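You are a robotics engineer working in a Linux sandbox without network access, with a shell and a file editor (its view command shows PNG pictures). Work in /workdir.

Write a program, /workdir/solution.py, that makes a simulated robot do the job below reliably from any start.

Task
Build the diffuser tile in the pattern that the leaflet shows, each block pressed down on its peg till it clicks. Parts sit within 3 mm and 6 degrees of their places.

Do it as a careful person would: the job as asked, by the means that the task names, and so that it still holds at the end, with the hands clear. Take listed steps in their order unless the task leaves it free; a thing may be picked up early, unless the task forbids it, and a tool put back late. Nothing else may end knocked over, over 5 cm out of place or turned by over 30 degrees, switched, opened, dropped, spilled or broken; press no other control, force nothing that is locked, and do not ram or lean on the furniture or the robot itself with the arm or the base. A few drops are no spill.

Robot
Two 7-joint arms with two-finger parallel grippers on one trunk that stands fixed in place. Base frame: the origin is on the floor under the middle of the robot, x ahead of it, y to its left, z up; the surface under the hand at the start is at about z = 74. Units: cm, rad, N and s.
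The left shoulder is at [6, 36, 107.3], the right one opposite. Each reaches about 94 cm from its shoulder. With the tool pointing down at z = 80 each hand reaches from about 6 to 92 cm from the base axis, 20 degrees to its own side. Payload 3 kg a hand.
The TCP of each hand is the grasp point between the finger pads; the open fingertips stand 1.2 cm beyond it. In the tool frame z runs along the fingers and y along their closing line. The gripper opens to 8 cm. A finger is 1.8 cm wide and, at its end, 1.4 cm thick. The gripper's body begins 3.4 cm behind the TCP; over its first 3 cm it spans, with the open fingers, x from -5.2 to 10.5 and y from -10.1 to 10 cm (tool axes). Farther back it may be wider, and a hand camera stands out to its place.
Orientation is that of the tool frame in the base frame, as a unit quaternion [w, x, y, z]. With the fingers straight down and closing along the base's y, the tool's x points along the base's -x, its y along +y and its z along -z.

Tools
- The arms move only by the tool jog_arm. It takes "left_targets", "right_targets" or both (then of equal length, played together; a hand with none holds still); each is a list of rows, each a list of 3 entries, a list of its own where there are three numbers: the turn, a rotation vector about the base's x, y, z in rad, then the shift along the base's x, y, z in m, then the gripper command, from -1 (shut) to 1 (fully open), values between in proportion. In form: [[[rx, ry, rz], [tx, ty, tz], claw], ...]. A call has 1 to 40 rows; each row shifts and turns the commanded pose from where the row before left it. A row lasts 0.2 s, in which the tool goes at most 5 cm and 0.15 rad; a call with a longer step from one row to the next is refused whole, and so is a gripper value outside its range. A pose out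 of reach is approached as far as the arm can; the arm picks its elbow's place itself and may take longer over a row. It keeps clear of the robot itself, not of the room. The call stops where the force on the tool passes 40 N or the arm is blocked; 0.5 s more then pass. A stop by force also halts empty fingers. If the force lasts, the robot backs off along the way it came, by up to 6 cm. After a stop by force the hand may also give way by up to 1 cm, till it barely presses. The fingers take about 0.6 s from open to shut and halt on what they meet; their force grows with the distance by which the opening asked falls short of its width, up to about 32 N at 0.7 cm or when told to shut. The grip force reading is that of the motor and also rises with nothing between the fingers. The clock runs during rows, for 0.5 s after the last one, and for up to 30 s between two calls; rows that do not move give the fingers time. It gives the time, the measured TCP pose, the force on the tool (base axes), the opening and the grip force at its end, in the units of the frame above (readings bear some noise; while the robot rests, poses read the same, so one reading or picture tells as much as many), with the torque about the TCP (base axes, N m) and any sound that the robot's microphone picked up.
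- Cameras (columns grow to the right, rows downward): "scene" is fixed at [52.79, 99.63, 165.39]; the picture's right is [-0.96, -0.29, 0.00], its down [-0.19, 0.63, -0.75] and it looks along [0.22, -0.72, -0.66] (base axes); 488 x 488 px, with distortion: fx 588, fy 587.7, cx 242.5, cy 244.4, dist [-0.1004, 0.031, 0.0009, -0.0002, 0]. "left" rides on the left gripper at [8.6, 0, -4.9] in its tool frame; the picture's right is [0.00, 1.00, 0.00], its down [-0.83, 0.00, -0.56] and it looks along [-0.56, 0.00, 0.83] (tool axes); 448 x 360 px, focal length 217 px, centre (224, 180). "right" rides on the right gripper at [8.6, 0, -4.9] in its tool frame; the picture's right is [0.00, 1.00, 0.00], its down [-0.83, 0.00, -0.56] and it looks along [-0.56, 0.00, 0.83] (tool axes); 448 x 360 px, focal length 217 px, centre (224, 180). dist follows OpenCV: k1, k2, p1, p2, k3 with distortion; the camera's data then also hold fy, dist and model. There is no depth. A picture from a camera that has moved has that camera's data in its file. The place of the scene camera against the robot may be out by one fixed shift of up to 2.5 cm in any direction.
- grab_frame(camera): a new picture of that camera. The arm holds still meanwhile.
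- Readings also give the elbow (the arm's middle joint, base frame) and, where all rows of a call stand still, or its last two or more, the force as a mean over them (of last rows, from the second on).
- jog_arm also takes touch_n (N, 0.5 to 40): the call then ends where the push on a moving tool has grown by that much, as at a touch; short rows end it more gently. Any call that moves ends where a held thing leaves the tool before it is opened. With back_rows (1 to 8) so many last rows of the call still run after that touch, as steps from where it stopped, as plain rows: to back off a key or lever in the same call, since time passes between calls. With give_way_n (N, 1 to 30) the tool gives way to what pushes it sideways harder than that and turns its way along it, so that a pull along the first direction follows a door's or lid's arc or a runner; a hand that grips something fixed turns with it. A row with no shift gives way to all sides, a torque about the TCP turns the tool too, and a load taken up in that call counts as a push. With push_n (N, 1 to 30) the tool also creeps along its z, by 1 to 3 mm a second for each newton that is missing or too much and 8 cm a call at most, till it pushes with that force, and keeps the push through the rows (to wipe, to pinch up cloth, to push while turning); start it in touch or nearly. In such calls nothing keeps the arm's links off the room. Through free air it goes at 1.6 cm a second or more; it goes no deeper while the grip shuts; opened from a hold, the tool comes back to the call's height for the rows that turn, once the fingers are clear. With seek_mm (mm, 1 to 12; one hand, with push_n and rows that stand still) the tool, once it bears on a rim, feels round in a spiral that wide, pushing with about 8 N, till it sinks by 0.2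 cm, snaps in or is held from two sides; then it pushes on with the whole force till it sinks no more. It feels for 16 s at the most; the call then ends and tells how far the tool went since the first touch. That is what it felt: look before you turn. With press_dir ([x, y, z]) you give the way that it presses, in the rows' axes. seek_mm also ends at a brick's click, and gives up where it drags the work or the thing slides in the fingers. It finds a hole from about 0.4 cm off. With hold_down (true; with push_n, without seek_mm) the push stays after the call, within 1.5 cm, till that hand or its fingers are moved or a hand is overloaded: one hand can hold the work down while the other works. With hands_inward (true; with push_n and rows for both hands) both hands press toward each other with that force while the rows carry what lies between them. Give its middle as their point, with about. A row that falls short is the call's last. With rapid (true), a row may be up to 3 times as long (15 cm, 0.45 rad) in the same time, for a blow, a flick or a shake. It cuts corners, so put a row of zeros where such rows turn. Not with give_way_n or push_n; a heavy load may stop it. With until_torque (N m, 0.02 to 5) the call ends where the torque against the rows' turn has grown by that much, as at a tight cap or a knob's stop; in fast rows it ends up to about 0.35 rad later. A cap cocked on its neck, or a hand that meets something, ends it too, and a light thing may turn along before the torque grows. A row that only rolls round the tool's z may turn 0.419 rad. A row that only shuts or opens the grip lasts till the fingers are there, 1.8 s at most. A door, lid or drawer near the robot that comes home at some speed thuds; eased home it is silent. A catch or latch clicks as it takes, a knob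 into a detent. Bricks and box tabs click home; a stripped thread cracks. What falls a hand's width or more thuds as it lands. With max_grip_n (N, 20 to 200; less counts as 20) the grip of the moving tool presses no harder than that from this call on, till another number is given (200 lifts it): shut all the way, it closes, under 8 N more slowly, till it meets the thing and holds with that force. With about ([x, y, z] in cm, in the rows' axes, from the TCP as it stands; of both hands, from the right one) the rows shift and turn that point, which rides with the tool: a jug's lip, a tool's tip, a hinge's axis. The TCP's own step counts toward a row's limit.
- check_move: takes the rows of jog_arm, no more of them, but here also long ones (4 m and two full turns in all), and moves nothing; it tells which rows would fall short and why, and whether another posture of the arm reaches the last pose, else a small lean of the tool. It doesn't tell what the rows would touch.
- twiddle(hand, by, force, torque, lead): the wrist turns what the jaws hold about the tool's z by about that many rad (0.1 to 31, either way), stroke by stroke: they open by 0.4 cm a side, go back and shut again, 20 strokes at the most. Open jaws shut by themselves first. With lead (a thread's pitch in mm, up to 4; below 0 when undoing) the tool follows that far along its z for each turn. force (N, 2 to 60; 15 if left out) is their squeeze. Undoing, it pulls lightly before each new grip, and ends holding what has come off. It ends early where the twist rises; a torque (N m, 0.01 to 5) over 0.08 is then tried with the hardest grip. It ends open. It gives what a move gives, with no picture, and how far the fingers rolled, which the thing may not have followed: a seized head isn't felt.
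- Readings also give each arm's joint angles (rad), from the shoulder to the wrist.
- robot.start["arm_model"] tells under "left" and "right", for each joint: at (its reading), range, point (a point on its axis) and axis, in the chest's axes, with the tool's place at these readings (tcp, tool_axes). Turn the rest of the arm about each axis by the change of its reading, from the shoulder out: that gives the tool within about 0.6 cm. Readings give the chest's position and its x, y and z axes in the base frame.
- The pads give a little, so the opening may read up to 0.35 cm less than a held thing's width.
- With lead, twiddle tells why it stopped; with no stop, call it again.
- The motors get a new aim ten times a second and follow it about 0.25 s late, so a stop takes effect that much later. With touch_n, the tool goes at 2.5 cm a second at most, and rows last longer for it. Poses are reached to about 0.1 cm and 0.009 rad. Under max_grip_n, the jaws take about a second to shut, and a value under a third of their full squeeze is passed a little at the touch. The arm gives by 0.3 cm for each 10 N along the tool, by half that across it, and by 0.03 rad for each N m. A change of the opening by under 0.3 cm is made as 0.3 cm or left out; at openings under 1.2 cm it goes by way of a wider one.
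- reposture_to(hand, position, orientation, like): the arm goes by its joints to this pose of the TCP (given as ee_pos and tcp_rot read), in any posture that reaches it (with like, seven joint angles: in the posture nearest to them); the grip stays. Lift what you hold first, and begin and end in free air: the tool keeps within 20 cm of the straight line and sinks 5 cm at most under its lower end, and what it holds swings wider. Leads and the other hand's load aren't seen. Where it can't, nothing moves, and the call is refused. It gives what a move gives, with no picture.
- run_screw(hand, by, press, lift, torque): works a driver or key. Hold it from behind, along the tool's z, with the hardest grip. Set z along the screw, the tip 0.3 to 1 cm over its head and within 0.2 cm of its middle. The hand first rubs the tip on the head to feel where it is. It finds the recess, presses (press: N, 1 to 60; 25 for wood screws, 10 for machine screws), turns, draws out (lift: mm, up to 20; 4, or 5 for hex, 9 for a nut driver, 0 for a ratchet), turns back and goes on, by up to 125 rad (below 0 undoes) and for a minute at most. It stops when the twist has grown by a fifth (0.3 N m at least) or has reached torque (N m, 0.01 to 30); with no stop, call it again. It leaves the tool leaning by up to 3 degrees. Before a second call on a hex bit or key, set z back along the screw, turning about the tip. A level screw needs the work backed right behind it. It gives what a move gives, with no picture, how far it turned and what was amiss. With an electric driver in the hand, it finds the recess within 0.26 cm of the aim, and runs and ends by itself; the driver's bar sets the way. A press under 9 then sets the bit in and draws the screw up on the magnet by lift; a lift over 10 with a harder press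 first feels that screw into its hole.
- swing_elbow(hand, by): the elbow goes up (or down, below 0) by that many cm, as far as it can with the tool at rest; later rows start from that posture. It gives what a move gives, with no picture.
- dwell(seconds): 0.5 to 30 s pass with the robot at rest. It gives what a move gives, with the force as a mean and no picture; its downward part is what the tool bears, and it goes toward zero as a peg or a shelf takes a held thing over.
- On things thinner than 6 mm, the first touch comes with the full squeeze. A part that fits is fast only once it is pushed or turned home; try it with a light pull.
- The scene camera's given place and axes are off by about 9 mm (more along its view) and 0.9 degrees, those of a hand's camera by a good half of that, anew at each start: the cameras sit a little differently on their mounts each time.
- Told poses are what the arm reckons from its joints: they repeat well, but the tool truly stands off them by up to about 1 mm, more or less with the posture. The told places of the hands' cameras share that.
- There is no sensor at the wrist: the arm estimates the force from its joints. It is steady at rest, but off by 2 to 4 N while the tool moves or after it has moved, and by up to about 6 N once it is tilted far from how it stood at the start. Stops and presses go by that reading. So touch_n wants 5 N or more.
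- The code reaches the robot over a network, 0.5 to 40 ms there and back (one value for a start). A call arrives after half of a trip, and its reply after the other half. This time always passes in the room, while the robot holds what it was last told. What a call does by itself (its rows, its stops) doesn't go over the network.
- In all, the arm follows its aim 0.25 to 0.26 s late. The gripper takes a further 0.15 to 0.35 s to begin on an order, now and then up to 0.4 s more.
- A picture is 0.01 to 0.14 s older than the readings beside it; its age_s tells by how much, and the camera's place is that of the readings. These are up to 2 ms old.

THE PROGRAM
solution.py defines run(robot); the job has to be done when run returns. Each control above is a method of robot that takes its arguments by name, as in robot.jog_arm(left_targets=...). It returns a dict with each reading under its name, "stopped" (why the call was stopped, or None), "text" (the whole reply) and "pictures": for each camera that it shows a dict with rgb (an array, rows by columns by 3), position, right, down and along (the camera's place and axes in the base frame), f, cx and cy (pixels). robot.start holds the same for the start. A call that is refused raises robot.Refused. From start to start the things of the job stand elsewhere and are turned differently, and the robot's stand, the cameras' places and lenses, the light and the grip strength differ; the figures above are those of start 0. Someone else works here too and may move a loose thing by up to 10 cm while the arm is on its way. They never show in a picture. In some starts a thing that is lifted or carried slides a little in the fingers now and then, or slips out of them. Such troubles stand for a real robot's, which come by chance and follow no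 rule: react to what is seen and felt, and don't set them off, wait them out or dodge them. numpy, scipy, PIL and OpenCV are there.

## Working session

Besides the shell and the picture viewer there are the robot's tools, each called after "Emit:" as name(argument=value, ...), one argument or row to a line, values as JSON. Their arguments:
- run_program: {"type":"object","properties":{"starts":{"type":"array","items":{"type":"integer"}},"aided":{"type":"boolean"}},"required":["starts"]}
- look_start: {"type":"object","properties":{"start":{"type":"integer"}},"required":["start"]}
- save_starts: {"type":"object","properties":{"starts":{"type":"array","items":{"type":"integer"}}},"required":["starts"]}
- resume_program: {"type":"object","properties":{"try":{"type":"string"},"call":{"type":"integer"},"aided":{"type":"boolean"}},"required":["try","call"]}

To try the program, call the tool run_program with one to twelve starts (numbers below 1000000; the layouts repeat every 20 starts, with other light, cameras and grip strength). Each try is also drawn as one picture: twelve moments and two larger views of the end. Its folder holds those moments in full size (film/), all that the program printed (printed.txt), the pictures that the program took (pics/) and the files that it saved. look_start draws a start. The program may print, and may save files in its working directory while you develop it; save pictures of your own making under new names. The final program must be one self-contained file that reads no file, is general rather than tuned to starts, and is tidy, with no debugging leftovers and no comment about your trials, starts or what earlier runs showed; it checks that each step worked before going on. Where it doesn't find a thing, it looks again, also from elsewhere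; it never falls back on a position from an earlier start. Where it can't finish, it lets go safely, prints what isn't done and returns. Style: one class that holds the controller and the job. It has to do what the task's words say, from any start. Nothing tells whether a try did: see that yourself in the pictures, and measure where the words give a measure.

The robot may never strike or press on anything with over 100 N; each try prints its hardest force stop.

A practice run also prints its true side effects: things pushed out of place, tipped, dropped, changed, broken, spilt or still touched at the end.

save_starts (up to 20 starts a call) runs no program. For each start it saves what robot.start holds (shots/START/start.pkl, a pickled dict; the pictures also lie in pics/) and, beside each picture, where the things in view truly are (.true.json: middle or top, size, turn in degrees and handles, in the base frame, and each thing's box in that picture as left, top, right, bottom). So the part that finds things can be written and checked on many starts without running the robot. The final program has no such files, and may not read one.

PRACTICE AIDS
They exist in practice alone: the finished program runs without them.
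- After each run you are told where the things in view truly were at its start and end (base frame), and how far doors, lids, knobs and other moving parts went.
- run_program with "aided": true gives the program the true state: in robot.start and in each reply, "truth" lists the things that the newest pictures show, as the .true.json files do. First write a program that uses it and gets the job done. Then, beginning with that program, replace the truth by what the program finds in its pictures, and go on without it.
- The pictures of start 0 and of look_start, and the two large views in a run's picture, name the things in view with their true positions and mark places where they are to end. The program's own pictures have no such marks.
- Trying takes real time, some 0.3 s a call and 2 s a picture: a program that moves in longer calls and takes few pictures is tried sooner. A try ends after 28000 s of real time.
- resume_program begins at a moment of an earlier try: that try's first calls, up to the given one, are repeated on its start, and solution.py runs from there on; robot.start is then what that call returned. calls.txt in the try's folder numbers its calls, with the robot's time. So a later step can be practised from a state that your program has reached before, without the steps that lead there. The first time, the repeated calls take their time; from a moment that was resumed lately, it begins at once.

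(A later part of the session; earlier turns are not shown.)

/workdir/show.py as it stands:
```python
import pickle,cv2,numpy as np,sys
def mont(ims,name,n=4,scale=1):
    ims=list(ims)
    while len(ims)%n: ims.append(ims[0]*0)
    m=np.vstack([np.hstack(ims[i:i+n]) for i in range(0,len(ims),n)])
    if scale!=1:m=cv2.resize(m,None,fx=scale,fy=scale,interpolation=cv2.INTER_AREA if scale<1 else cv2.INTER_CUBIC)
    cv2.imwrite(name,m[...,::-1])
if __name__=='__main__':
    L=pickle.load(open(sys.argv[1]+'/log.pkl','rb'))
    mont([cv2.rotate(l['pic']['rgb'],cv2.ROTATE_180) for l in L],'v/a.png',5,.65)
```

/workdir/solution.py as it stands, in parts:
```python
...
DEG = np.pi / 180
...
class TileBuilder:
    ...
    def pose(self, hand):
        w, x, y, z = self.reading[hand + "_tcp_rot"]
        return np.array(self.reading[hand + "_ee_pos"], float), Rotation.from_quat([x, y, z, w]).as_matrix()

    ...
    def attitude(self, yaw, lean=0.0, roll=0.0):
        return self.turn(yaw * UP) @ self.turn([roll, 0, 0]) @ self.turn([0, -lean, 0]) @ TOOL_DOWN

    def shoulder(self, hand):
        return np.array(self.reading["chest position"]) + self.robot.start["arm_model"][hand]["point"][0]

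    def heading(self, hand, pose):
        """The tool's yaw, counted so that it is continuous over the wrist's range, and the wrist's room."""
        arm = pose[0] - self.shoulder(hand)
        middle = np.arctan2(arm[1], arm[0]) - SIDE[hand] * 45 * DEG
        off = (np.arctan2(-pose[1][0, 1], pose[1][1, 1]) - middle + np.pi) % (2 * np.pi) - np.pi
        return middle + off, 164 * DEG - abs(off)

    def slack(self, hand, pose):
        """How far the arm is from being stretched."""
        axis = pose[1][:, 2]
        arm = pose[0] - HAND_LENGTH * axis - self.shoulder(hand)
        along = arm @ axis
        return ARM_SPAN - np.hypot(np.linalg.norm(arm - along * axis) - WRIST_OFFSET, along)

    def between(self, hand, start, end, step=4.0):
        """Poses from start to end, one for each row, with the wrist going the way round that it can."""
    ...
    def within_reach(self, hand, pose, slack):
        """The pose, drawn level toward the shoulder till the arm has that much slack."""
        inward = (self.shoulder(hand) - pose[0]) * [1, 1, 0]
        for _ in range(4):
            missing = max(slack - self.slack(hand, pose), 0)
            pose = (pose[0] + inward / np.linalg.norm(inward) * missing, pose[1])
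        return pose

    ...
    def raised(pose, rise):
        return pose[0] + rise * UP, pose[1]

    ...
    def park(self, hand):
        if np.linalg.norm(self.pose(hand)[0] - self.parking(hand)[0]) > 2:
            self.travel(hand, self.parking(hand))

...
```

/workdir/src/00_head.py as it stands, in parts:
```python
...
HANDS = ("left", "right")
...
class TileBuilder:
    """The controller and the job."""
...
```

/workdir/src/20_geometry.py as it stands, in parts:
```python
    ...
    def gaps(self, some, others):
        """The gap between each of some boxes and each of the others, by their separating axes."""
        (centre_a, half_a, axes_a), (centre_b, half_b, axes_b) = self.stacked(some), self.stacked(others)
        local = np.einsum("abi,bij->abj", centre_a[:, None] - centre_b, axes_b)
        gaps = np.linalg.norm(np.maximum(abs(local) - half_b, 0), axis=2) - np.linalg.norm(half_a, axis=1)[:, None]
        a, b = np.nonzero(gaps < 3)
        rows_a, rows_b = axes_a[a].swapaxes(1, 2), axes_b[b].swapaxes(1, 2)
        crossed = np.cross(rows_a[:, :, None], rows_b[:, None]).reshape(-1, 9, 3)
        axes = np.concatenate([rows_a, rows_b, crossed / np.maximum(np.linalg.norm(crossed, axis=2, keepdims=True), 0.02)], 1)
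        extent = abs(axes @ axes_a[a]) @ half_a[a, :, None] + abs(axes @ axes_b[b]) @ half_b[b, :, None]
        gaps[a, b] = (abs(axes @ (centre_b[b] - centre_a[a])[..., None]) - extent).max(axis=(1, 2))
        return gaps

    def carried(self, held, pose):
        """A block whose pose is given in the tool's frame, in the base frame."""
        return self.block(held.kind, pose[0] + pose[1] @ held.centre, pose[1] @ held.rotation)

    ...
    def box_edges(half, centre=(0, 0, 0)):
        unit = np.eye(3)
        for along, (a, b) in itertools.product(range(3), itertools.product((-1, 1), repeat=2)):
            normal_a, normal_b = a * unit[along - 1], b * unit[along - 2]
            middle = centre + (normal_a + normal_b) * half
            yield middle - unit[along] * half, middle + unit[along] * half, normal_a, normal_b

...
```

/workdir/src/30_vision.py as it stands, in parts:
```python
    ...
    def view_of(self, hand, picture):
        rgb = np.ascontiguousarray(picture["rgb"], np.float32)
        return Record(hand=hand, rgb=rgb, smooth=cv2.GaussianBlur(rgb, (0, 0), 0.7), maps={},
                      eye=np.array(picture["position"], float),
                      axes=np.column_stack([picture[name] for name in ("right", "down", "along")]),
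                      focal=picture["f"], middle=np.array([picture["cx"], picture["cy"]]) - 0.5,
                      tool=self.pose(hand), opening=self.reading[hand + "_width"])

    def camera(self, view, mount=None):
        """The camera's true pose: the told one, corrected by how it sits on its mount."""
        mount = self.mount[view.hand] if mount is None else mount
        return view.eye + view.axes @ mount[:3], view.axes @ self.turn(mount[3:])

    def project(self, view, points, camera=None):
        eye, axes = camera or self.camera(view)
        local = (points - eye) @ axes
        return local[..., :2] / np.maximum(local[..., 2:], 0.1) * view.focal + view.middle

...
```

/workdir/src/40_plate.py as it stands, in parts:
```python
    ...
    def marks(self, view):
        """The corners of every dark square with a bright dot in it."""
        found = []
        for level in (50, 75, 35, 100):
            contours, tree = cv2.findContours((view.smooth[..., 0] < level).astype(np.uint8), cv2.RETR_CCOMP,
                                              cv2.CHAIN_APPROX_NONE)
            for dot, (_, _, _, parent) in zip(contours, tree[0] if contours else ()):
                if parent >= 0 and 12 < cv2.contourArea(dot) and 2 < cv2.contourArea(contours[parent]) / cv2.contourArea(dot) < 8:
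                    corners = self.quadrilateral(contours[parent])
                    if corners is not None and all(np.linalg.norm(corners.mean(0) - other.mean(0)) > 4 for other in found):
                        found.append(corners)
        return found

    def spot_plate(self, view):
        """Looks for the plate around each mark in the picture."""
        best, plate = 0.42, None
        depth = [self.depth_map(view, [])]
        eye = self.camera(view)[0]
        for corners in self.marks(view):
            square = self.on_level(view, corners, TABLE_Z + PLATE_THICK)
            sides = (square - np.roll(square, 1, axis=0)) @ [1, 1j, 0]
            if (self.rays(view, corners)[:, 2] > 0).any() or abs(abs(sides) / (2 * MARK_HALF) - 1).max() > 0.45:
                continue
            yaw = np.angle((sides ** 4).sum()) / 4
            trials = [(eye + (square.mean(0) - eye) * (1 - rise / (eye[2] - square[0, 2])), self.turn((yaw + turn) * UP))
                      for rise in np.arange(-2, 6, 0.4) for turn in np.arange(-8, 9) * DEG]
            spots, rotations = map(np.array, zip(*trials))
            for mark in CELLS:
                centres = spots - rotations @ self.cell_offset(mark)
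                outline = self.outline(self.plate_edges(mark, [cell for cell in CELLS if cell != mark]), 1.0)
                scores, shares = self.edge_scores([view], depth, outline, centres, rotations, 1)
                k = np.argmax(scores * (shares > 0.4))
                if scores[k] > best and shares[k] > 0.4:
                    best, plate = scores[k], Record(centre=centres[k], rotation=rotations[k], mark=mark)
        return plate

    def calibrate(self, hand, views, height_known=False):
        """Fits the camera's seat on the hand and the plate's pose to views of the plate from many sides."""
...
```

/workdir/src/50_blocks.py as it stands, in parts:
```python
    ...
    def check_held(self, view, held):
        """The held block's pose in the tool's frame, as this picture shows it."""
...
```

```bash
cd /workdir && cat > off2.py <<'E'
import pickle,glob,time,numpy as np,cv2,sys,json
from show import mont
exec(''.join(open(f).read() for f in sorted(glob.glob('/workdir/src/[0-9]*.py'))))
np.set_printoptions(precision=2,suppress=True,linewidth=170)
class Fake:
    def __init__(s,n): s.start=pickle.load(open(f'/workdir/shots/{n%20}/start.pkl','rb'))
def load(d):
    t=TileBuilder(Fake(int(d.split('start')[1])));V=[]
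    for l in pickle.load(open(d+'/log.pkl','rb')):
        v=Record(**l['view']);v.rgb=v.rgb.astype(np.float32);v.smooth=cv2.GaussianBlur(v.rgb,(0,0),.7);v.maps={};v.l=l;V.append(v)
    return t,V
def state(t,v):
    vars(t).update(pickle.loads(v.l['state']));t.reading=v.l['reading']
def draw(t,v,boxes,col=(0,255,0),im=None,s=2):
    if im is None: im=cv2.resize(((v.rgb/255)**.7*255).astype(np.uint8),None,fx=s,fy=s,interpolation=cv2.INTER_CUBIC)
    for b in boxes:
        for a,e,n1,n2 in t.box_edges(b.half):
            P=np.array([a,e])@b.rotation.T+b.centre;d=P[0]-t.camera(v)[0]
            if min(d@b.rotation@n1,d@b.rotation@n2)>0:continue
            u=(t.project(v,P)+.5)*s-.5
            if abs(u).max()<5000:cv2.line(im,tuple((u[0]*16).astype(int).tolist()),tuple((u[1]*16).astype(int).tolist()),col,1,cv2.LINE_AA,4)
    return im
def pic(v): return ((v.rgb/255)**.7*255).astype(np.uint8)
E
head -22 runs/009_start4/printed.txt | cut -c1-150; sed -n 36,56p runs/009_start5/printed.txt | cut -c1-150
cat > t11.py <<'E'
from off2 import *
ims=[]
for d,r in (('runs/009_start4',range(0,6)),('runs/009_start5',range(12,18))):
    t,V=load(d)
    for k in r:
        im=pic(V[k]);M=t.marks(V[k]);print(d,k,V[k].hand,[m.mean(0) for m in M])
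        for m in M: cv2.polylines(im,[m.astype(np.int32)],True,(0,255,0))
        ims.append(im)
mont(ims,'v/a.png',3)
E
python t11.py
```

```text
>> find_plate
      #1 t2 l 4r  [ 46.98  38.97 104.29] F [ 1.3 -0.2  0.5] w 8.0 0.0  
      #2 t4 r 10r  [ 47.01 -39.05 104.37] F [ 0.9  0.3 -1.1] w 8.0 0.1  
     plate <plate [74.61 11.61 77.4 ] yaw0.3 z[0. 0. 1.]> 
>> circle_plate left
      #3 t7 l 9r  [62.46 15.99 92.14] F [-0.8  0.9  1.3] w 8.0 0.1  
      #4 look left view 0
      #5 t8 l 5r  [72.92 12.21 92.1 ] F [-0.4  0.3  0.8] w 8.0 0.0  
      #6 look left view 1
      #7 t11 l 12r  [65.74 11.14 93.89] F [0.1 1.9 0.4] w 8.0 0.1  
      #8 look left view 2
      #9 t16 l 23r  [66.16 17.91 93.9 ] F [0.  1.1 1.3] w 8.0 0.0  
      #10 look left view 3
      #11 t19 l 10r  [73.17 18.21 93.82] F [0.3 0.5 0.6] w 8.0 0.1  
      #12 look left view 4
      #13 t22 l 11r  [72.66 11.87 92.95] F [0.  2.  1.9] w 8.0 0.2  
      #14 look left view 5
   circle_plate -> [6 items] (0.1s)
   calibrate left [6 items] -> False (0.2s)
     plate <plate [74.61 11.61 77.4 ] yaw0.3 z[0. 0. 1.]> [0. 0. 0. 0. 0. 0.]
>> circle_plate right
      #15 t28 l 28r  [ 46.97  38.83 104.27] F [ 0.   0.3 -0.4] w 8.0 0.1  
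      #28 look left view 12
   survey_views -> [<view 9>, <view 10>, <view 11>, <view 12>] (0.1s)
>> circle_plate right
      #29 t41 l 9r  [ 46.96  38.98 104.27] F [-0.7  0.1 -2.2] w 7.99 0.1  
      #30 t44 r 13r  [64.21  3.67 92.11] F [0.5 0.7 0.9] w 7.99 0.0  
      #31 look right view 13
      #32 t46 r 5r  [68.11  6.26 92.01] F [-0.4  0.7  0.7] w 7.99 0.0  
      #33 look right view 14
      #34 t49 r 12r  [66.36  9.24 93.85] F [ 1.2 -0.1  0. ] w 7.99 0.0  
      #35 look right view 15
      #36 t54 r 23r  [68.12  1.95 94.64] F [ 0.3 -0.5  0.1] w 7.99 0.1  
      #37 look right view 16
      #38 t57 r 10r  [75.13  4.09 93.73] F [0.7 0.3 0.4] w 7.99 0.1  
      #39 look right view 17
      #40 t60 r 11r  [73.24 10.08 92.1 ] F [-0.3 -0.4 -0.1] w 7.99 0.0  
      #41 look right view 18
   circle_plate -> [6 items] (0.2s)
   calibrate right [6 items] -> False (0.2s)
     plate <plate [75.03 10.93 77.38] yaw-0.3 z[0. 0. 1.]> [0. 0. 0. 0. 0. 0.]
   find_blocks [<view 9>, <view 10>, <view 11>, <view 12>] -> None (3.0s)
      <cedar [64.52 26.46 78.56] yaw-3.0 z[-0.  0.  1.] support=0.84 score=0.52>
runs/009_start4 0 left [array([208.75, 193.  ])]
runs/009_start4 1 left [array([206.25, 207.75]), array([180.75, 347.25]), array([232.75, 166.  ]), array([275.25, 152.5 ]), array([216.  , 118.25]), array([223.5, 179.5])]
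runs/009_start4 2 left [array([ 21.25, 301.  ]), array([ 33.75, 278.75]), array([ 16.5 , 277.25]), array([ 20.5 , 188.75]), array([194. , 171.5])]
runs/009_start4 3 left [array([344.5, 241.5]), array([433.  , 233.75]), array([431.  , 222.25]), array([236.5 , 193.25])]
runs/009_start4 4 left [array([249.5 , 176.25]), array([223.5 , 210.25])]
runs/009_start4 5 left [array([244.  , 152.75]), array([216., 195.]), array([216.5 , 173.75])]
runs/009_start5 12 left [array([217.75, 331.5 ]), array([ 85.25, 120.75]), array([234.25, 311.75]), array([144.5, 348.5])]
runs/009_start5 13 right [array([203.75, 188.  ]), array([227.75, 172.  ])]
runs/009_start5 14 right [array([201.  , 237.25]), array([229. , 184.5])]
runs/009_start5 15 right [array([220.5 , 202.75]), array([231.5 , 175.75])]
runs/009_start5 16 right [array([160.,  46.]), array([212.5, 167.5])]
runs/009_start5 17 right [array([232.25, 163.5 ]), array([ 3.5, 46. ]), array([212., 173.]), array([222.25, 175.  ])]
```

View /workdir/v/a.png

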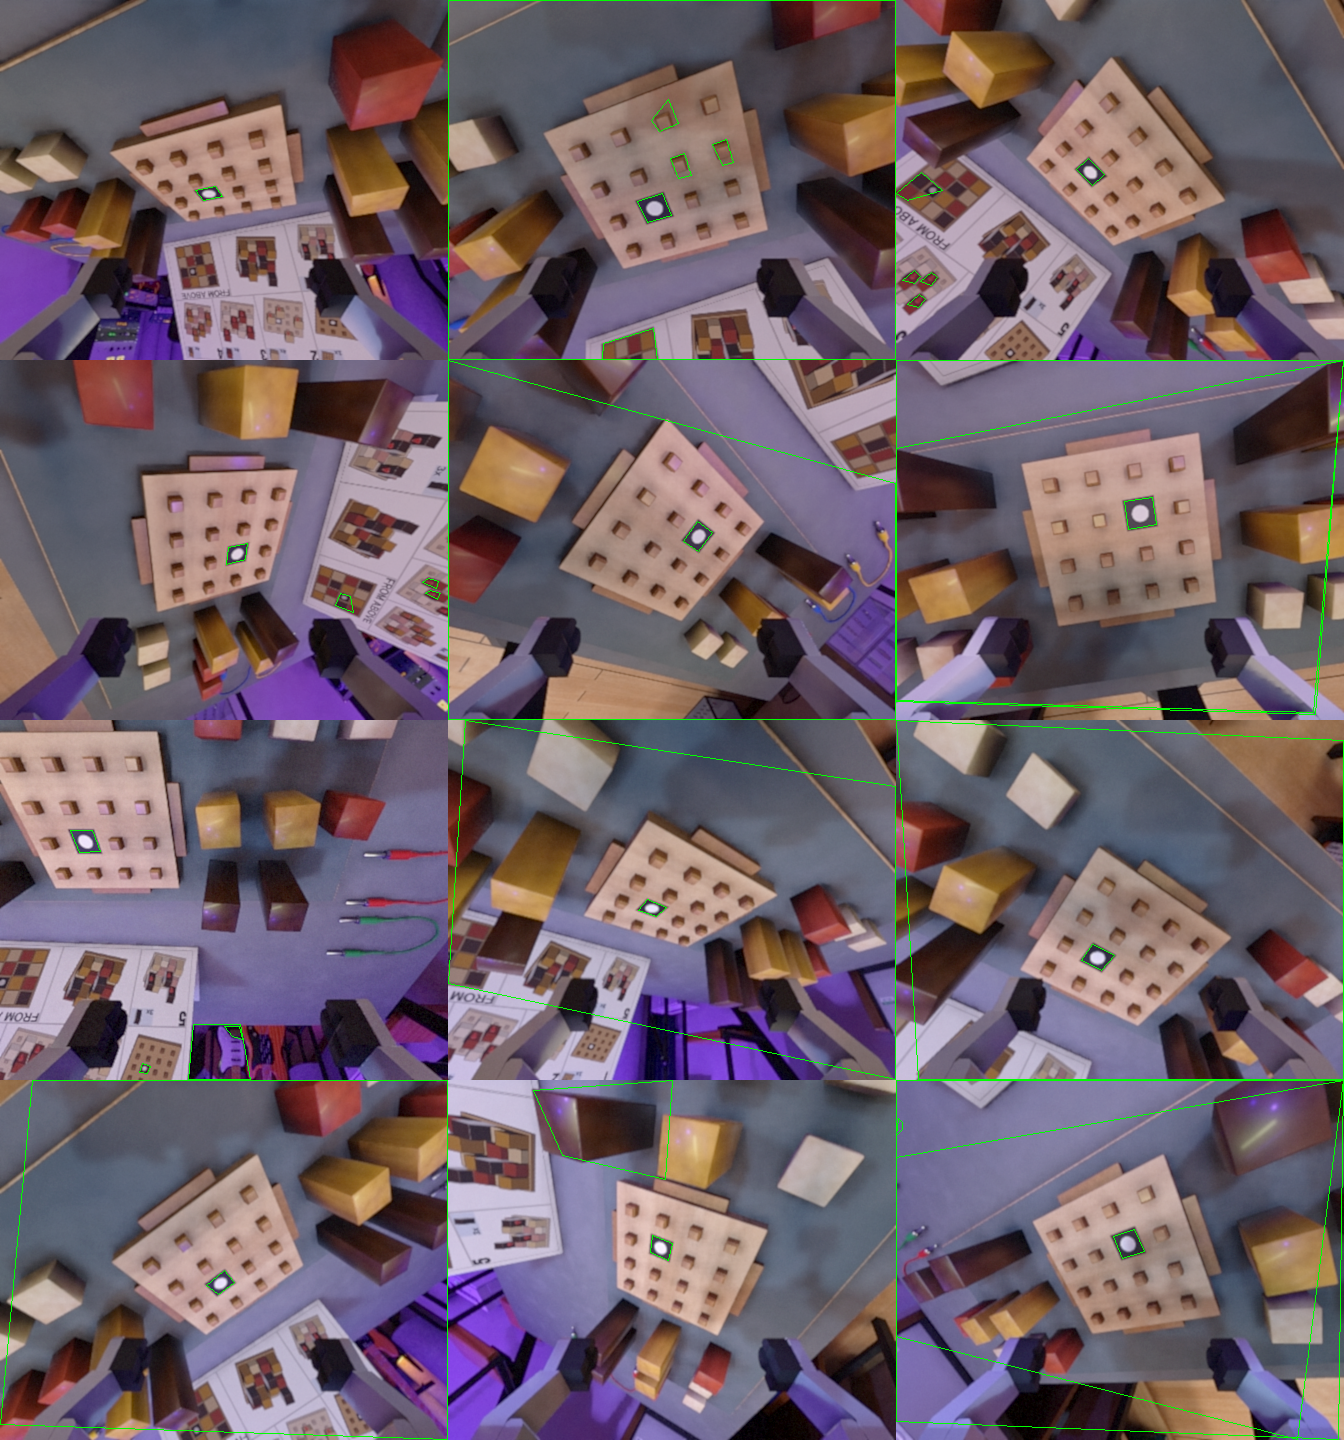

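```bash
cd /workdir && python - <<'E'
p='src/40_plate.py';s=open(p).read()
s=s.replace('''                if parent >= 0 and 12 < cv2.contourArea(dot) and 2 <''','''                if parent >= 0 and 12 < cv2.contourArea(dot) < 2000 and 2 <''')
s=s.replace('''            for corners in self.marks(view):
                if np.linalg.norm(corners.mean(0) - expected.mean(0)) < 45:
                    sightings.append((view, corners.mean(0)))
''','''            middles = [corners.mean(0) for corners in self.marks(view)
                       if 0.55 < cv2.contourArea(np.float32(corners)) / cv2.contourArea(np.float32(expected)) < 1.6]
            middle = min(middles, key=lambda middle: np.linalg.norm(middle - expected.mean(0)), default=np.inf)
            if np.linalg.norm(middle - expected.mean(0)) < 45:
                sightings.append((view, middle))
''')
open(p,'w').write(s)
p='src/20_geometry.py';s=open(p).read()
s=s.replace('''        axes = np.concatenate([rows_a, rows_b, crossed / np.maximum(np.linalg.norm(crossed, axis=2, keepdims=True), 0.02)], 1)
''','''        sizes = np.linalg.norm(crossed, axis=2, keepdims=True)
        axes = np.concatenate([rows_a, rows_b, np.where(sizes > 0.02, crossed / np.maximum(sizes, 0.02), rows_a[:, :1])], 1)
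''')
open(p,'w').write(s)
E
cat > t11.py <<'E'
from off2 import *
for d in sorted(glob.glob('runs/009_*')):
    t,V=load(d);t.plate=t.spot_plate(t.view_of('left',t.robot.start['pictures']['left'])) or t.spot_plate(V[1])
    for h in HANDS:
        W=[v for v in V if v.hand==h][:6];print(d,h,t.calibrate(h,W),t.plate.centre,t.mount[h])
t,V=load('runs/009_start6')
print([(v.n,v.l['call']) for v in V if 215<v.l['call']<250])
mont([pic(v) for v in V if 219<v.l['call']<245][:8],'v/a.png',3)
E
python t11.py; python - <<'E'
import re,glob,numpy as np
for f in sorted(glob.glob('/workdir/runs/009_*/printed.txt')):
    D=[]
    for l in open(f):
        if 'check_held' in l:
            a=[np.array(x.split(),float) for x in re.findall(r'\[([^\]]*)\]',l)]
            D.append(np.r_[a[2]-a[0],(a[3]-a[1])[0]*57,float(re.findall(r'support=([\d.]+)',l)[-1])])
    D=np.array(D);print(f[-20:-12],len(D),np.round(D.min(0),2),np.round(D.max(0),2))
E
```

```text
runs/009_start1 left True [75.04 11.04 77.34] [-0.24 -0.24 -0.21  0.   -0.01  0.  ]
runs/009_start1 right True [74.93 11.03 77.3 ] [-0.07 -0.3  -0.7  -0.   -0.01  0.01]
runs/009_start2 left True [74.97 10.98 77.29] [-0.32  0.16  1.28  0.    0.01  0.  ]
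runs/009_start2 right True [74.86 10.95 77.32] [ 0.12  0.46 -0.05  0.01  0.01 -0.01]
runs/009_start3 left True [75.13 11.   77.32] [ 0.35 -0.26  0.24  0.   -0.01  0.  ]
runs/009_start3 right True [75.1  10.91 77.27] [-0.55 -0.44 -0.73 -0.    0.01  0.  ]
runs/009_start4 left True [74.97 10.94 77.32] [ 0.15 -0.13  0.27  0.    0.   -0.  ]
runs/009_start4 right True [75.01 10.91 77.34] [-0.45  0.06 -0.16 -0.   -0.01  0.  ]
runs/009_start5 left True [75.02 10.93 77.38] [ 0.04 -0.58  1.1   0.    0.    0.01]
runs/009_start5 right True [75.08 10.95 77.44] [-0.38 -0.34 -0.76  0.01  0.   -0.  ]
runs/009_start6 left True [75.   11.12 77.21] [-0.19  0.03 -0.44 -0.    0.01 -0.01]
runs/009_start6 right True [75.01 11.18 77.33] [ 0.11 -0.01  1.03  0.01  0.01 -0.  ]
runs/009_start7 left True [74.98 10.98 77.39] [ 0.01 -0.41 -0.99 -0.   -0.   -0.  ]
runs/009_start7 right True [75.02 10.84 77.38] [-0.74  0.02 -0.01 -0.   -0.01 -0.  ]
runs/009_start8 left True [74.93 11.06 77.24] [ 0.56 -0.21  1.62 -0.   -0.    0.  ]
runs/009_start8 right True [75.11 10.97 77.42] [ 0.12  0.09  0.15  0.01  0.   -0.  ]
[(44, 223), (45, 225), (46, 227), (47, 229), (48, 233), (49, 235), (50, 237), (51, 239), (52, 242), (53, 248)]
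9_start1 16 [-0.13 -0.03 -0.06 -1.14  0.72] [0.13 0.07 0.19 0.57 0.96]
9_start2 15 [-0.19 -0.08 -0.06 -1.14  0.78] [0.1  0.12 0.07 1.14 0.95]
9_start3 16 [-0.16 -0.1  -0.09 -1.14  0.82] [0.09 0.13 0.17 0.57 0.96]
9_start4 6 [-0.14  0.   -0.08  0.    0.8 ] [0.04 0.06 0.11 1.14 0.94]
9_start5 6 [-0.14 -0.02 -0.11 -1.14  0.79] [0.07 0.03 0.06 2.28 0.91]
9_start6 16 [-0.34 -0.1  -0.69 -1.71  0.65] [0.23 0.13 0.6  3.99 0.95]
9_start7 16 [-0.18 -0.07 -0.03 -1.71  0.84] [-0.01  0.07  0.12  0.57  0.99]
9_start8 16 [-0.14 -0.04 -0.13 -0.57  0.82] [0.01 0.08 0.11 0.57 0.95]
```

View /workdir/v/a.png

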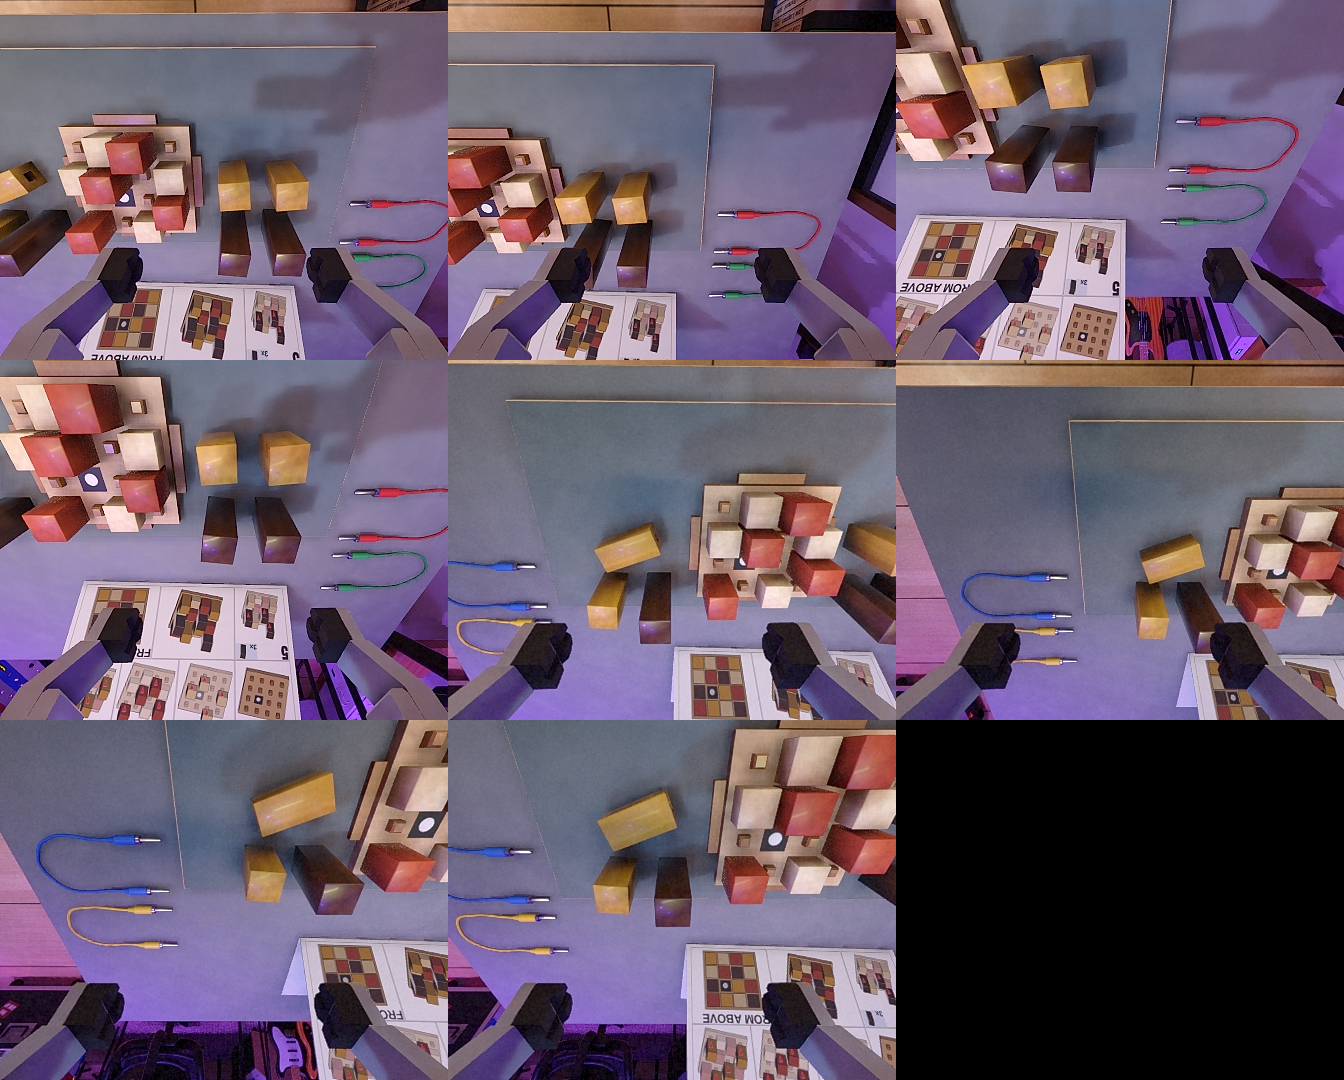

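```bash
cd /workdir && grep -n "check_held" runs/009_start6/printed.txt | cut -c1-175 | sed 's/yaw[-0-9.]* //g' ; grep -B12 "slipped" runs/009_start6/printed.txt | cut -c1-200; grep -B3 "slipped" runs/009_start4/printed.txt | cut -c1-200|head; sed -n 216,222p runs/009_start6/calls.txt
```

```text
138:   check_held <view 25> <birch [ 0.07 -0.    1.41] z[ 0.  0. -1.]> -> <birch [ 0.03 -0.05  1.53] z[ 0.02 -0.   -1.  ] support=0.70> (0.2s)
167:   check_held <view 27> <birch [ 0.04 -0.    1.39] z[ 0.  0. -1.]> -> <birch [-0.01 -0.09  1.51] z[-0.03 -0.   -1.  ] support=0.93> (0.2s)
196:   check_held <view 29> <birch [ 0.01 -0.    1.5 ] z[ 0.  0. -1.]> -> <birch [-0.03 -0.08  1.55] z[-0.02 -0.   -1.  ] support=0.87> (0.2s)
224:   check_held <view 31> <cedar [0.12 0.   2.19] z[-0.09  0.   -1.  ]> -> <cedar [ 0.16 -0.01  2.14] z[-0.1 -0.  -1. ] support=0.93> (0.3s)
251:   check_held <view 33> <birch [0.16 0.   1.45] z[-0.09  0.   -1.  ]> -> <birch [ 0.08 -0.03  1.44] z[-0.1 -0.  -1. ] support=0.94> (0.2s)
281:   check_held <view 35> <cedar [ 0.01 -0.    2.18] z[ 0.  0. -1.]> -> <cedar [-0.07 -0.04  2.21] z[-0.02 -0.   -1.  ] support=0.95> (0.3s)
311:   check_held <view 37> <cedar [0.34 0.   2.24] z[-0.17  0.   -0.98]> -> <cedar [0.38 0.01 2.19] z[-0.17  0.   -0.98] support=0.95> (0.3s)
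341:   check_held <view 39> <cedar [ 0.8  -0.    2.05] z[-0.34  0.   -0.94]> -> <cedar [ 0.73 -0.1   2.16] z[-0.35  0.   -0.94] support=0.83> (0.3s)
371:   check_held <view 41> <cedar [-0.22  0.    2.78] z[ 0.09  0.   -1.  ]> -> <cedar [-0.56 -0.04  3.38] z[ 0.16 -0.   -0.99] support=0.65> (0.2s)
390:   check_held <view 42> <cedar [-0.56 -0.04  3.38] z[ 0.16 -0.   -0.99] support=0.65> -> <cedar [-0.33 -0.14  2.69] z[ 0.19 -0.   -0.98] support=0.85> (0.2s
468:   check_held <view 53> <oak [ 0.64 -0.    3.38] z[-0.17  0.   -0.98]> -> <oak [0.81 0.11 3.22] z[-0.18  0.   -0.98] support=0.86> (0.3s)
500:   check_held <view 55> <oak [0.67 0.   3.91] z[-0.17  0.   -0.98]> -> <oak [ 0.65 -0.03  4.04] z[-0.19  0.   -0.98] support=0.92> (0.3s)
529:   check_held <view 57> <oak [-0.01  0.    3.52] z[ 0.  0. -1.]> -> <oak [ 0.02 -0.09  3.63] z[-0.01 -0.   -1.  ] support=0.95> (0.3s)
594:   check_held <view 68> <walnut [ 0.   -0.    4.67] z[ 0.  0. -1.]> -> <walnut [-0.11 -0.03  4.74] z[-0.01 -0.   -1.  ] support=0.90> (0.3s)
623:   check_held <view 70> <walnut [ 0.37 -0.    4.67] z[-0.09  0.   -1.  ]> -> <walnut [ 0.28 -0.02  4.78] z[-0.09 -0.   -1.  ] support=0.91> (0.3s)
652:   check_held <view 72> <walnut [1.6  0.   4.46] z[-0.34  0.   -0.94]> -> <walnut [1.63 0.13 4.53] z[-0.34 -0.   -0.94] support=0.94> (0.3s)
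      #213 t344 l 1r  [73.43 -4.23 87.76] F [ 1.1  0.5 -1.7] w 5.6 0.0  
      #214 look left view 43
   check_block <view 43> <oak [73.49 -4.29 79.82] yaw0.9 z[-0. -0.  1.] support=0.82 score=0.48> -> <oak [73.53 -4.48 79.82] yaw1.1 z[-0. -0.  1.] support=0.83 score=0.47> (0.3s)
      #215 t344 l 1r  [73.51 -4.48 87.77] F [ 1.4  0.8 -0.4] w 5.6 0.0  
   settle left ([73.53 -4.48 87.76] yaw1 ax[ 0.09  0.   -1.  ]) -> True (0.0s)
      #216 t347 l 9r {'touch_n': 8} [73.56 -4.47 83.28] F [ 1.7  0.8 -0.7] w 5.6 0.0  
      #217 t348 l 1r  [73.56 -4.45 83.24] F [ 1.7  0.7 -0.8] w 4.0 32.6  
        truth: long oak block [73.5, -4.5, 81.3] yaw -88.0 tilt 0
      #218 t349 l 1r  [73.55 -4.48 84.7 ] F [ 1.8  1.5 -1.4] w 4.0 32.7  
>> mount_block left [2, 2] 3
        truth: long oak block [74.8, -8.7, 77.6] yaw 177.0 tilt 90
      #219 t351 l 17r  [74.59  0.75 92.39] F [-0.1  1.4 -0.7] w 0.0 11.9 STOP stopped in row 8 (left hand): the held thing left the tool; the commanded pose is now the  
!! TROUBLE a oak block slipped out of the fingers
      #209 t316 r 1r  [82.8  -4.53 85.6 ] F [ 0.3 -0.2  1.2] w 4.0 37.2  
        truth: tall walnut block [82.6, -4.4, 81.1] yaw -90.0 tilt 1
      #210 t317 r 7r  [82.75 -4.55 93.43] F [ 0.1 -0.2 -0.8] w 0.0 19.9 STOP stopped in row 5 (right hand): the held thing left the tool; the commanded pose is now the 
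!! TROUBLE a walnut block slipped out of the fingers
Not done: a walnut block slipped out of the fingers
216 346.8 s jog_arm
217 348.4 s jog_arm
218 349.2 s jog_arm
219 351.2 s jog_arm
220 352.3 s jog_arm
221 354.6 s jog_arm
222 355.9 s jog_arm
```

```bash
cd /workdir && sed -n 360,405p runs/009_start6/printed.txt | cut -c1-200; cat > t12.py <<'E'
from off2 import *
t,V=load('runs/009_start6');ims=[]
for k in (41,42):
    v=V[k];state(t,v);h=t.held[v.hand];n=t.check_held(v,h)
    ims+=[draw(t,v,[]),draw(t,v,[t.carried(n,v.tool)])]
mont(ims,'v/a.png',2,.75)
E
python t12.py
```

```text
   check_block <view 40> <cedar [ 73.5  -11.61  78.52] yaw3.6 z[-0. -0.  1.] support=0.90 score=0.48> -> <cedar [ 73.48 -11.55  78.52] yaw3.5 z[-0. -0.  1.] support=0.93 score=0.41> (0.4s)
      #190 t298 r 2r  [ 73.5  -11.56  85.67] F [0.9 1.6 0.5] w 5.6 0.1  
   settle right ([ 73.48 -11.55  85.66] yaw94 ax[ 0.01 -0.09 -1.  ]) -> True (0.0s)
      #191 t300 r 9r {'touch_n': 8} [ 73.55 -11.51  81.31] F [ 0.6  0.7 -0.9] w 5.6 0.1  
      #192 t301 r 1r  [ 73.54 -11.51  81.31] F [ 0.5  0.6 -0.9] w 3.94 32.9  
        truth: medium cedar block [73.5, -11.8, 80.0] yaw -87.0 tilt 0
      #193 t302 r 1r  [ 73.49 -11.56  82.71] F [ 1.   1.4 -0.2] w 3.94 33.5  
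>> mount_block right [1, 1] 2
        truth: medium cedar block [73.0, 8.9, 87.6] yaw 1.0 tilt 2
      #194 t306 r 18r  [72.73  8.94 90.72] F [ 0.1  1.3 -0.2] w 3.9 32.5  
      #195 look right view 41
   check_held <view 41> <cedar [-0.22  0.    2.78] yaw0.0 z[ 0.09  0.   -1.  ]> -> <cedar [-0.56 -0.04  3.38] yaw0.0 z[ 0.16 -0.   -0.99] support=0.65> (0.2s)
   refine_plate <view 41> <cedar [-0.56 -0.04  3.38] yaw0.0 z[ 0.16 -0.   -0.99] support=0.65> -> 0.84 (0.0s)
     plate <plate [74.99 11.22 77.36] yaw0.3 z[0. 0. 1.]> 
        truth: medium cedar block [73.3, 9.0, 87.7] yaw 0.0 tilt 2
      #196 t308 r 2r  [72.83  8.97 90.82] F [0.  0.6 0. ] w 3.9 32.0  
   settle right ([72.88  9.01 90.78] yaw-180 ax[ 0.16  0.   -0.99]) -> True (0.0s)
        truth: medium cedar block [73.4, 9.1, 81.8] yaw 0.0 tilt 2
      #197 t311 r 14r {'touch_n': 8} [72.92  9.06 84.96] F [ 0.   2.  -0.3] w 3.9 32.5 STOP stopped in row 14 (right hand): the force on the tool changed by as much as was asked; the 
      #198 t313 r 5r {'push_n': 10, 'press_dir': [0, 0, -1]} [72.91  9.06 84.93] F [-2.3  1.   9.5] w 3.9 32.4  
      #199 t314 r 5r {'push_n': 20, 'press_dir': [0, 0, -1]} [72.95  9.07 84.92] F [-3.1  1.4 18.6] w 3.9 32.9  
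        truth: medium cedar block [73.6, 9.1, 81.7] yaw 0.0 tilt 3
      #200 t316 r 5r {'push_n': 30, 'press_dir': [0, 0, -1]} [73.35  9.05 84.6 ] F [ 2.5  0.8 26.4] w 3.94 33.1  
      #201 t320 r 17r  [73.39  9.08 84.36] F [-2.1 -3.5 35.7] w 3.97 32.8  
   press right -> False (0.0s)
        truth: medium cedar block [73.2, 8.9, 86.1] yaw 0.0 tilt 3
      #202 t321 r 4r  [72.92  8.92 88.73] F [ 0.2  0.2 -0.6] w 4.0 32.8  
        truth: medium cedar block [73.1, 9.1, 88.7] yaw 0.0 tilt 3
      #203 t322 r 6r  [72.84  9.11 91.35] F [-0.1  1.3  0.1] w 4.0 33.3  
      #204 look right view 42
   check_held <view 42> <cedar [-0.56 -0.04  3.38] yaw0.0 z[ 0.16 -0.   -0.99] support=0.65> -> <cedar [-0.33 -0.14  2.69] yaw-0.0 z[ 0.19 -0.   -0.98] support=0.85> (0.2s)
   refine_plate <view 42> <cedar [-0.33 -0.14  2.69] yaw-0.0 z[ 0.19 -0.   -0.98] support=0.85> -> 0.86 (0.0s)
     plate <plate [74.98 11.22 77.36] yaw0.1 z[0. 0. 1.]> 
        truth: medium cedar block [73.0, 8.8, 87.4] yaw 0.0 tilt 1
      #205 t324 r 2r  [72.66  8.86 90.03] F [-0.3  0.6 -0.2] w 4.0 33.0  
   settle right ([72.64  8.92 90.06] yaw-180 ax[ 0.19  0.   -0.98]) -> True (0.0s)
        truth: medium cedar block [73.0, 8.9, 80.7] yaw 0.0 tilt 2
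      #206 t327 r 14r {'touch_n': 8} [72.65  8.92 83.28] F [-1.3  0.6 -1.1] w 4.0 32.8  
      #207 t329 r 5r {'push_n': 10, 'press_dir': [0, 0, -1]} [72.66  8.92 83.11] F [-5.  -2.2  9.5] w 4.0 33.2  
        truth: medium cedar block [72.9, 8.9, 80.4] yaw 0.0 tilt 0
      #208 t330 r 5r {'push_n': 20, 'press_dir': [0, 0, -1]} [72.6   8.93 82.97] F [-11.   -5.9  20.1] w 4.0 33.6  ['heard: snap']
   press right -> True (0.0s)
      #209 t332 r 1r  [72.57  8.92 82.97] F [-0.5  0.9 -0.4] w 4.9 0.1  
      #210 t333 r 3r  [72.62  8.91 85.65] F [0.7 0.6 0. ] w 4.9 0.1  
>> take <oak [73.49 -4.29 79.82] yaw0.9 z[-0. -0.  1.] support=0.82 score=0.48> <cost=1.85 hand=left lean=5 depth=0.80 take=0 leave=3>
      #211 t339 r 25r  [ 47.02 -39.12 104.4 ] F [ 0.1  1.9 -0.5] w 4.9 0.1  
```

View /workdir/v/a.png

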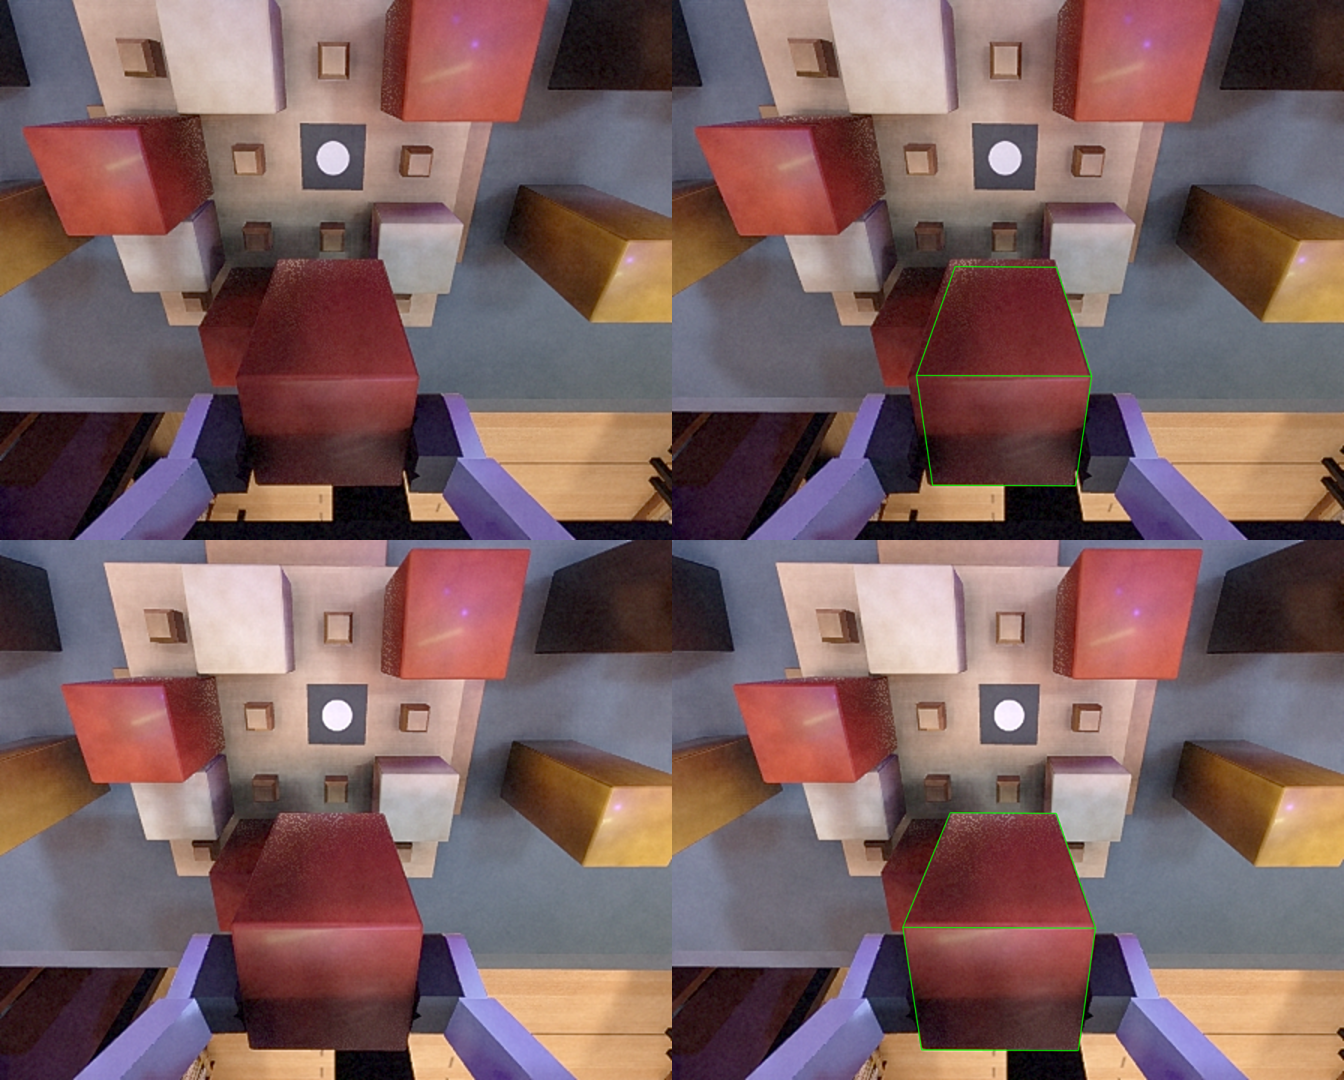

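```bash
cd /workdir && cat src/[0-9]*.py > solution.py && cat >> solution.py <<'E'

def run(robot):
    import pickle
    t=TileBuilder(robot);out=[];rng=np.random.default_rng(1)
    for h in HANDS: t.park(h)
    for h in HANDS:
        for k in range(420):
            if k<220:
                p=np.array([rng.uniform(57,66),rng.uniform(-15,37),rng.uniform(78,92)]);lean=rng.uniform(35,62);az=rng.uniform(-100,100)
            else:
                p=np.array([rng.uniform(55,88),rng.uniform(-25,47),rng.uniform(78,92)]);lean=rng.uniform(20,42);az=rng.uniform(-180,180)
            arm=p-t.shoulder(h);a0=np.arctan2(arm[1],arm[0]);flip=rng.integers(2);roll=0 if k<320 else rng.uniform(-35,35)
            if roll: lean=rng.uniform(0,25)
            R=t.attitude(a0+az*DEG+np.pi*flip,lean*DEG*(1-2*flip),roll*DEG);goal=(p,R)
            sl,room=t.slack(h,goal),t.heading(h,goal)[1]
            if sl<0.9 or room<5*DEG: continue
            up=t.within_reach(h,t.raised(goal,98-p[2]),.9)
            poses=[t.pose(h)]+t.between(h,t.pose(h),up,4)[1::2]+[up,goal]
            rows=[[Rotation.from_matrix(b[1]@a[1].T).as_rotvec().tolist(),((b[0]-a[0])/100).tolist(),1] for a,b in zip(poses,poses[1:])]
            try: r=robot.check_move(**{h+'_targets':rows})
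            except robot.Refused as e: r={'text':'REFUSED '+str(e)}
            out.append(dict(h=h,p=p,lean=lean,az=az,flip=flip,roll=roll,sl=sl,room=room,R=R,n=len(rows),r={k:v for k,v in r.items() if k!='pictures'}))
    pickle.dump(out,open('chk.pkl','wb'));print(len(out))
E
echo ok
```

```text
ok
```

Emit:
run_program(
  starts=[0],
  aided=true,
)

```text
start 0: the program ran to its end; ended at 22 s after 527 calls; force stops 0; side effects: none; picture: runs/010_start0/film.png
truly, at the start (base frame, cm): tall walnut block middle [82.5, 26.5, 81.1], turned -97.0 degrees; tall walnut block middle [82.5, -4.5, 81.1], turned -90.0 degrees; tall walnut block middle [82.5, 33.8, 81.1], turned -92.0 degrees; long oak block middle [82.5, -11.8, 79.8], turned -95.0 degrees; long oak block middle [73.5, 26.5, 79.8], turned -86.0 degrees; long oak block middle [73.5, -4.5, 79.8], turned -89.0 degrees; long oak block middle [73.5, 33.8, 79.8], turned -85.0 degrees; medium cedar block middle [73.5, -11.8, 78.6], turned -87.0 degrees; medium cedar block middle [73.5, 41.0, 78.6], turned -97.0 degrees; medium cedar block middle [73.5, -19.0, 78.6], turned -89.0 degrees; medium cedar block middle [64.5, 26.5, 78.6], turned -93.0 degrees; short birch block middle [64.5, -4.5, 77.3], turned -98.0 degrees; short birch block middle [64.5, 33.8, 77.3], turned -95.0 degrees; short birch block middle [64.5, -11.8, 77.3], turned -94.0 degrees; short birch block middle [64.5, 41.0, 77.3], turned -91.0 degrees; diffuser board middle [72.0, 11.0, 75.3], turned -90.0 degrees
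truly, at the end (base frame, cm): tall walnut block middle [82.5, 26.5, 81.1], turned -97.0 degrees; tall walnut block middle [82.5, -4.5, 81.1], turned -90.0 degrees; tall walnut block middle [82.5, 33.8, 81.1], turned -92.0 degrees; long oak block middle [82.5, -11.8, 79.8], turned -95.0 degrees; long oak block middle [73.5, 26.5, 79.8], turned -86.0 degrees; long oak block middle [73.5, -4.5, 79.8], turned -89.0 degrees; long oak block middle [73.5, 33.8, 79.8], turned -85.0 degrees; medium cedar block middle [73.5, -11.8, 78.6], turned -87.0 degrees; medium cedar block middle [73.5, 41.0, 78.6], turned -97.0 degrees; medium cedar block middle [73.5, -19.0, 78.6], turned -89.0 degrees; medium cedar block middle [64.5, 26.5, 78.6], turned -93.0 degrees; short birch block middle [64.5, -4.5, 77.3], turned -98.0 degrees; short birch block middle [64.5, 33.8, 77.3], turned -95.0 degrees; short birch block middle [64.5, -11.8, 77.3], turned -94.0 degrees; short birch block middle [64.5, 41.0, 77.3], turned -91.0 degrees
525
```

```bash
cd /workdir && python - <<'E'
import pickle,glob,re,collections
O=pickle.load(open(sorted(glob.glob('runs/*/chk.pkl'))[-1],'rb'))
print(len(O),O[0]['r'].keys())
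C=collections.Counter(re.sub(r'[-\d.]+','N',o['r']['text'])[:260] for o in O)
for k,v in C.most_common(8):print(v,k)
E
```

```text
525 dict_keys(['stopped', 'text', 'every row is in reach', 'truth'])
510 every row is in reach
3 right hand would fall short: row N, N, N (row N: the arm would meet the other arm; short by N cm and N rad; no clear posture reaches the last pose from here; it does with the tool turned by [N, N, N] rad about the base axes)
3 right hand would fall short: row N, N, N (row N: the arm would meet the other arm; short by N cm and N rad; another posture of the arm reaches the last pose)
3 right hand would fall short: row N, N, N, N (row N: the arm would meet the other arm; short by N cm and N rad; another posture of the arm reaches the last pose)
2 right hand would fall short: row N, N, N, N (row N: the arm would meet the other arm; short by N cm and N rad; no clear posture reaches the last pose from here; it does with the tool turned by [N, N, N] rad about the base axes)
2 right hand would fall short: row N, N, N, N, N (row N: the arm would meet the other arm; short by N cm and N rad; another posture of the arm reaches the last pose)
1 right hand would fall short: row N, N, N, N, N, N (row N: the arm would meet the other arm; short by N cm and N rad; another posture of the arm reaches the last pose)
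1 right hand would fall short: row N, N (row N: the arm would meet the other arm; short by N cm and N rad; another posture of the arm reaches the last pose)
```

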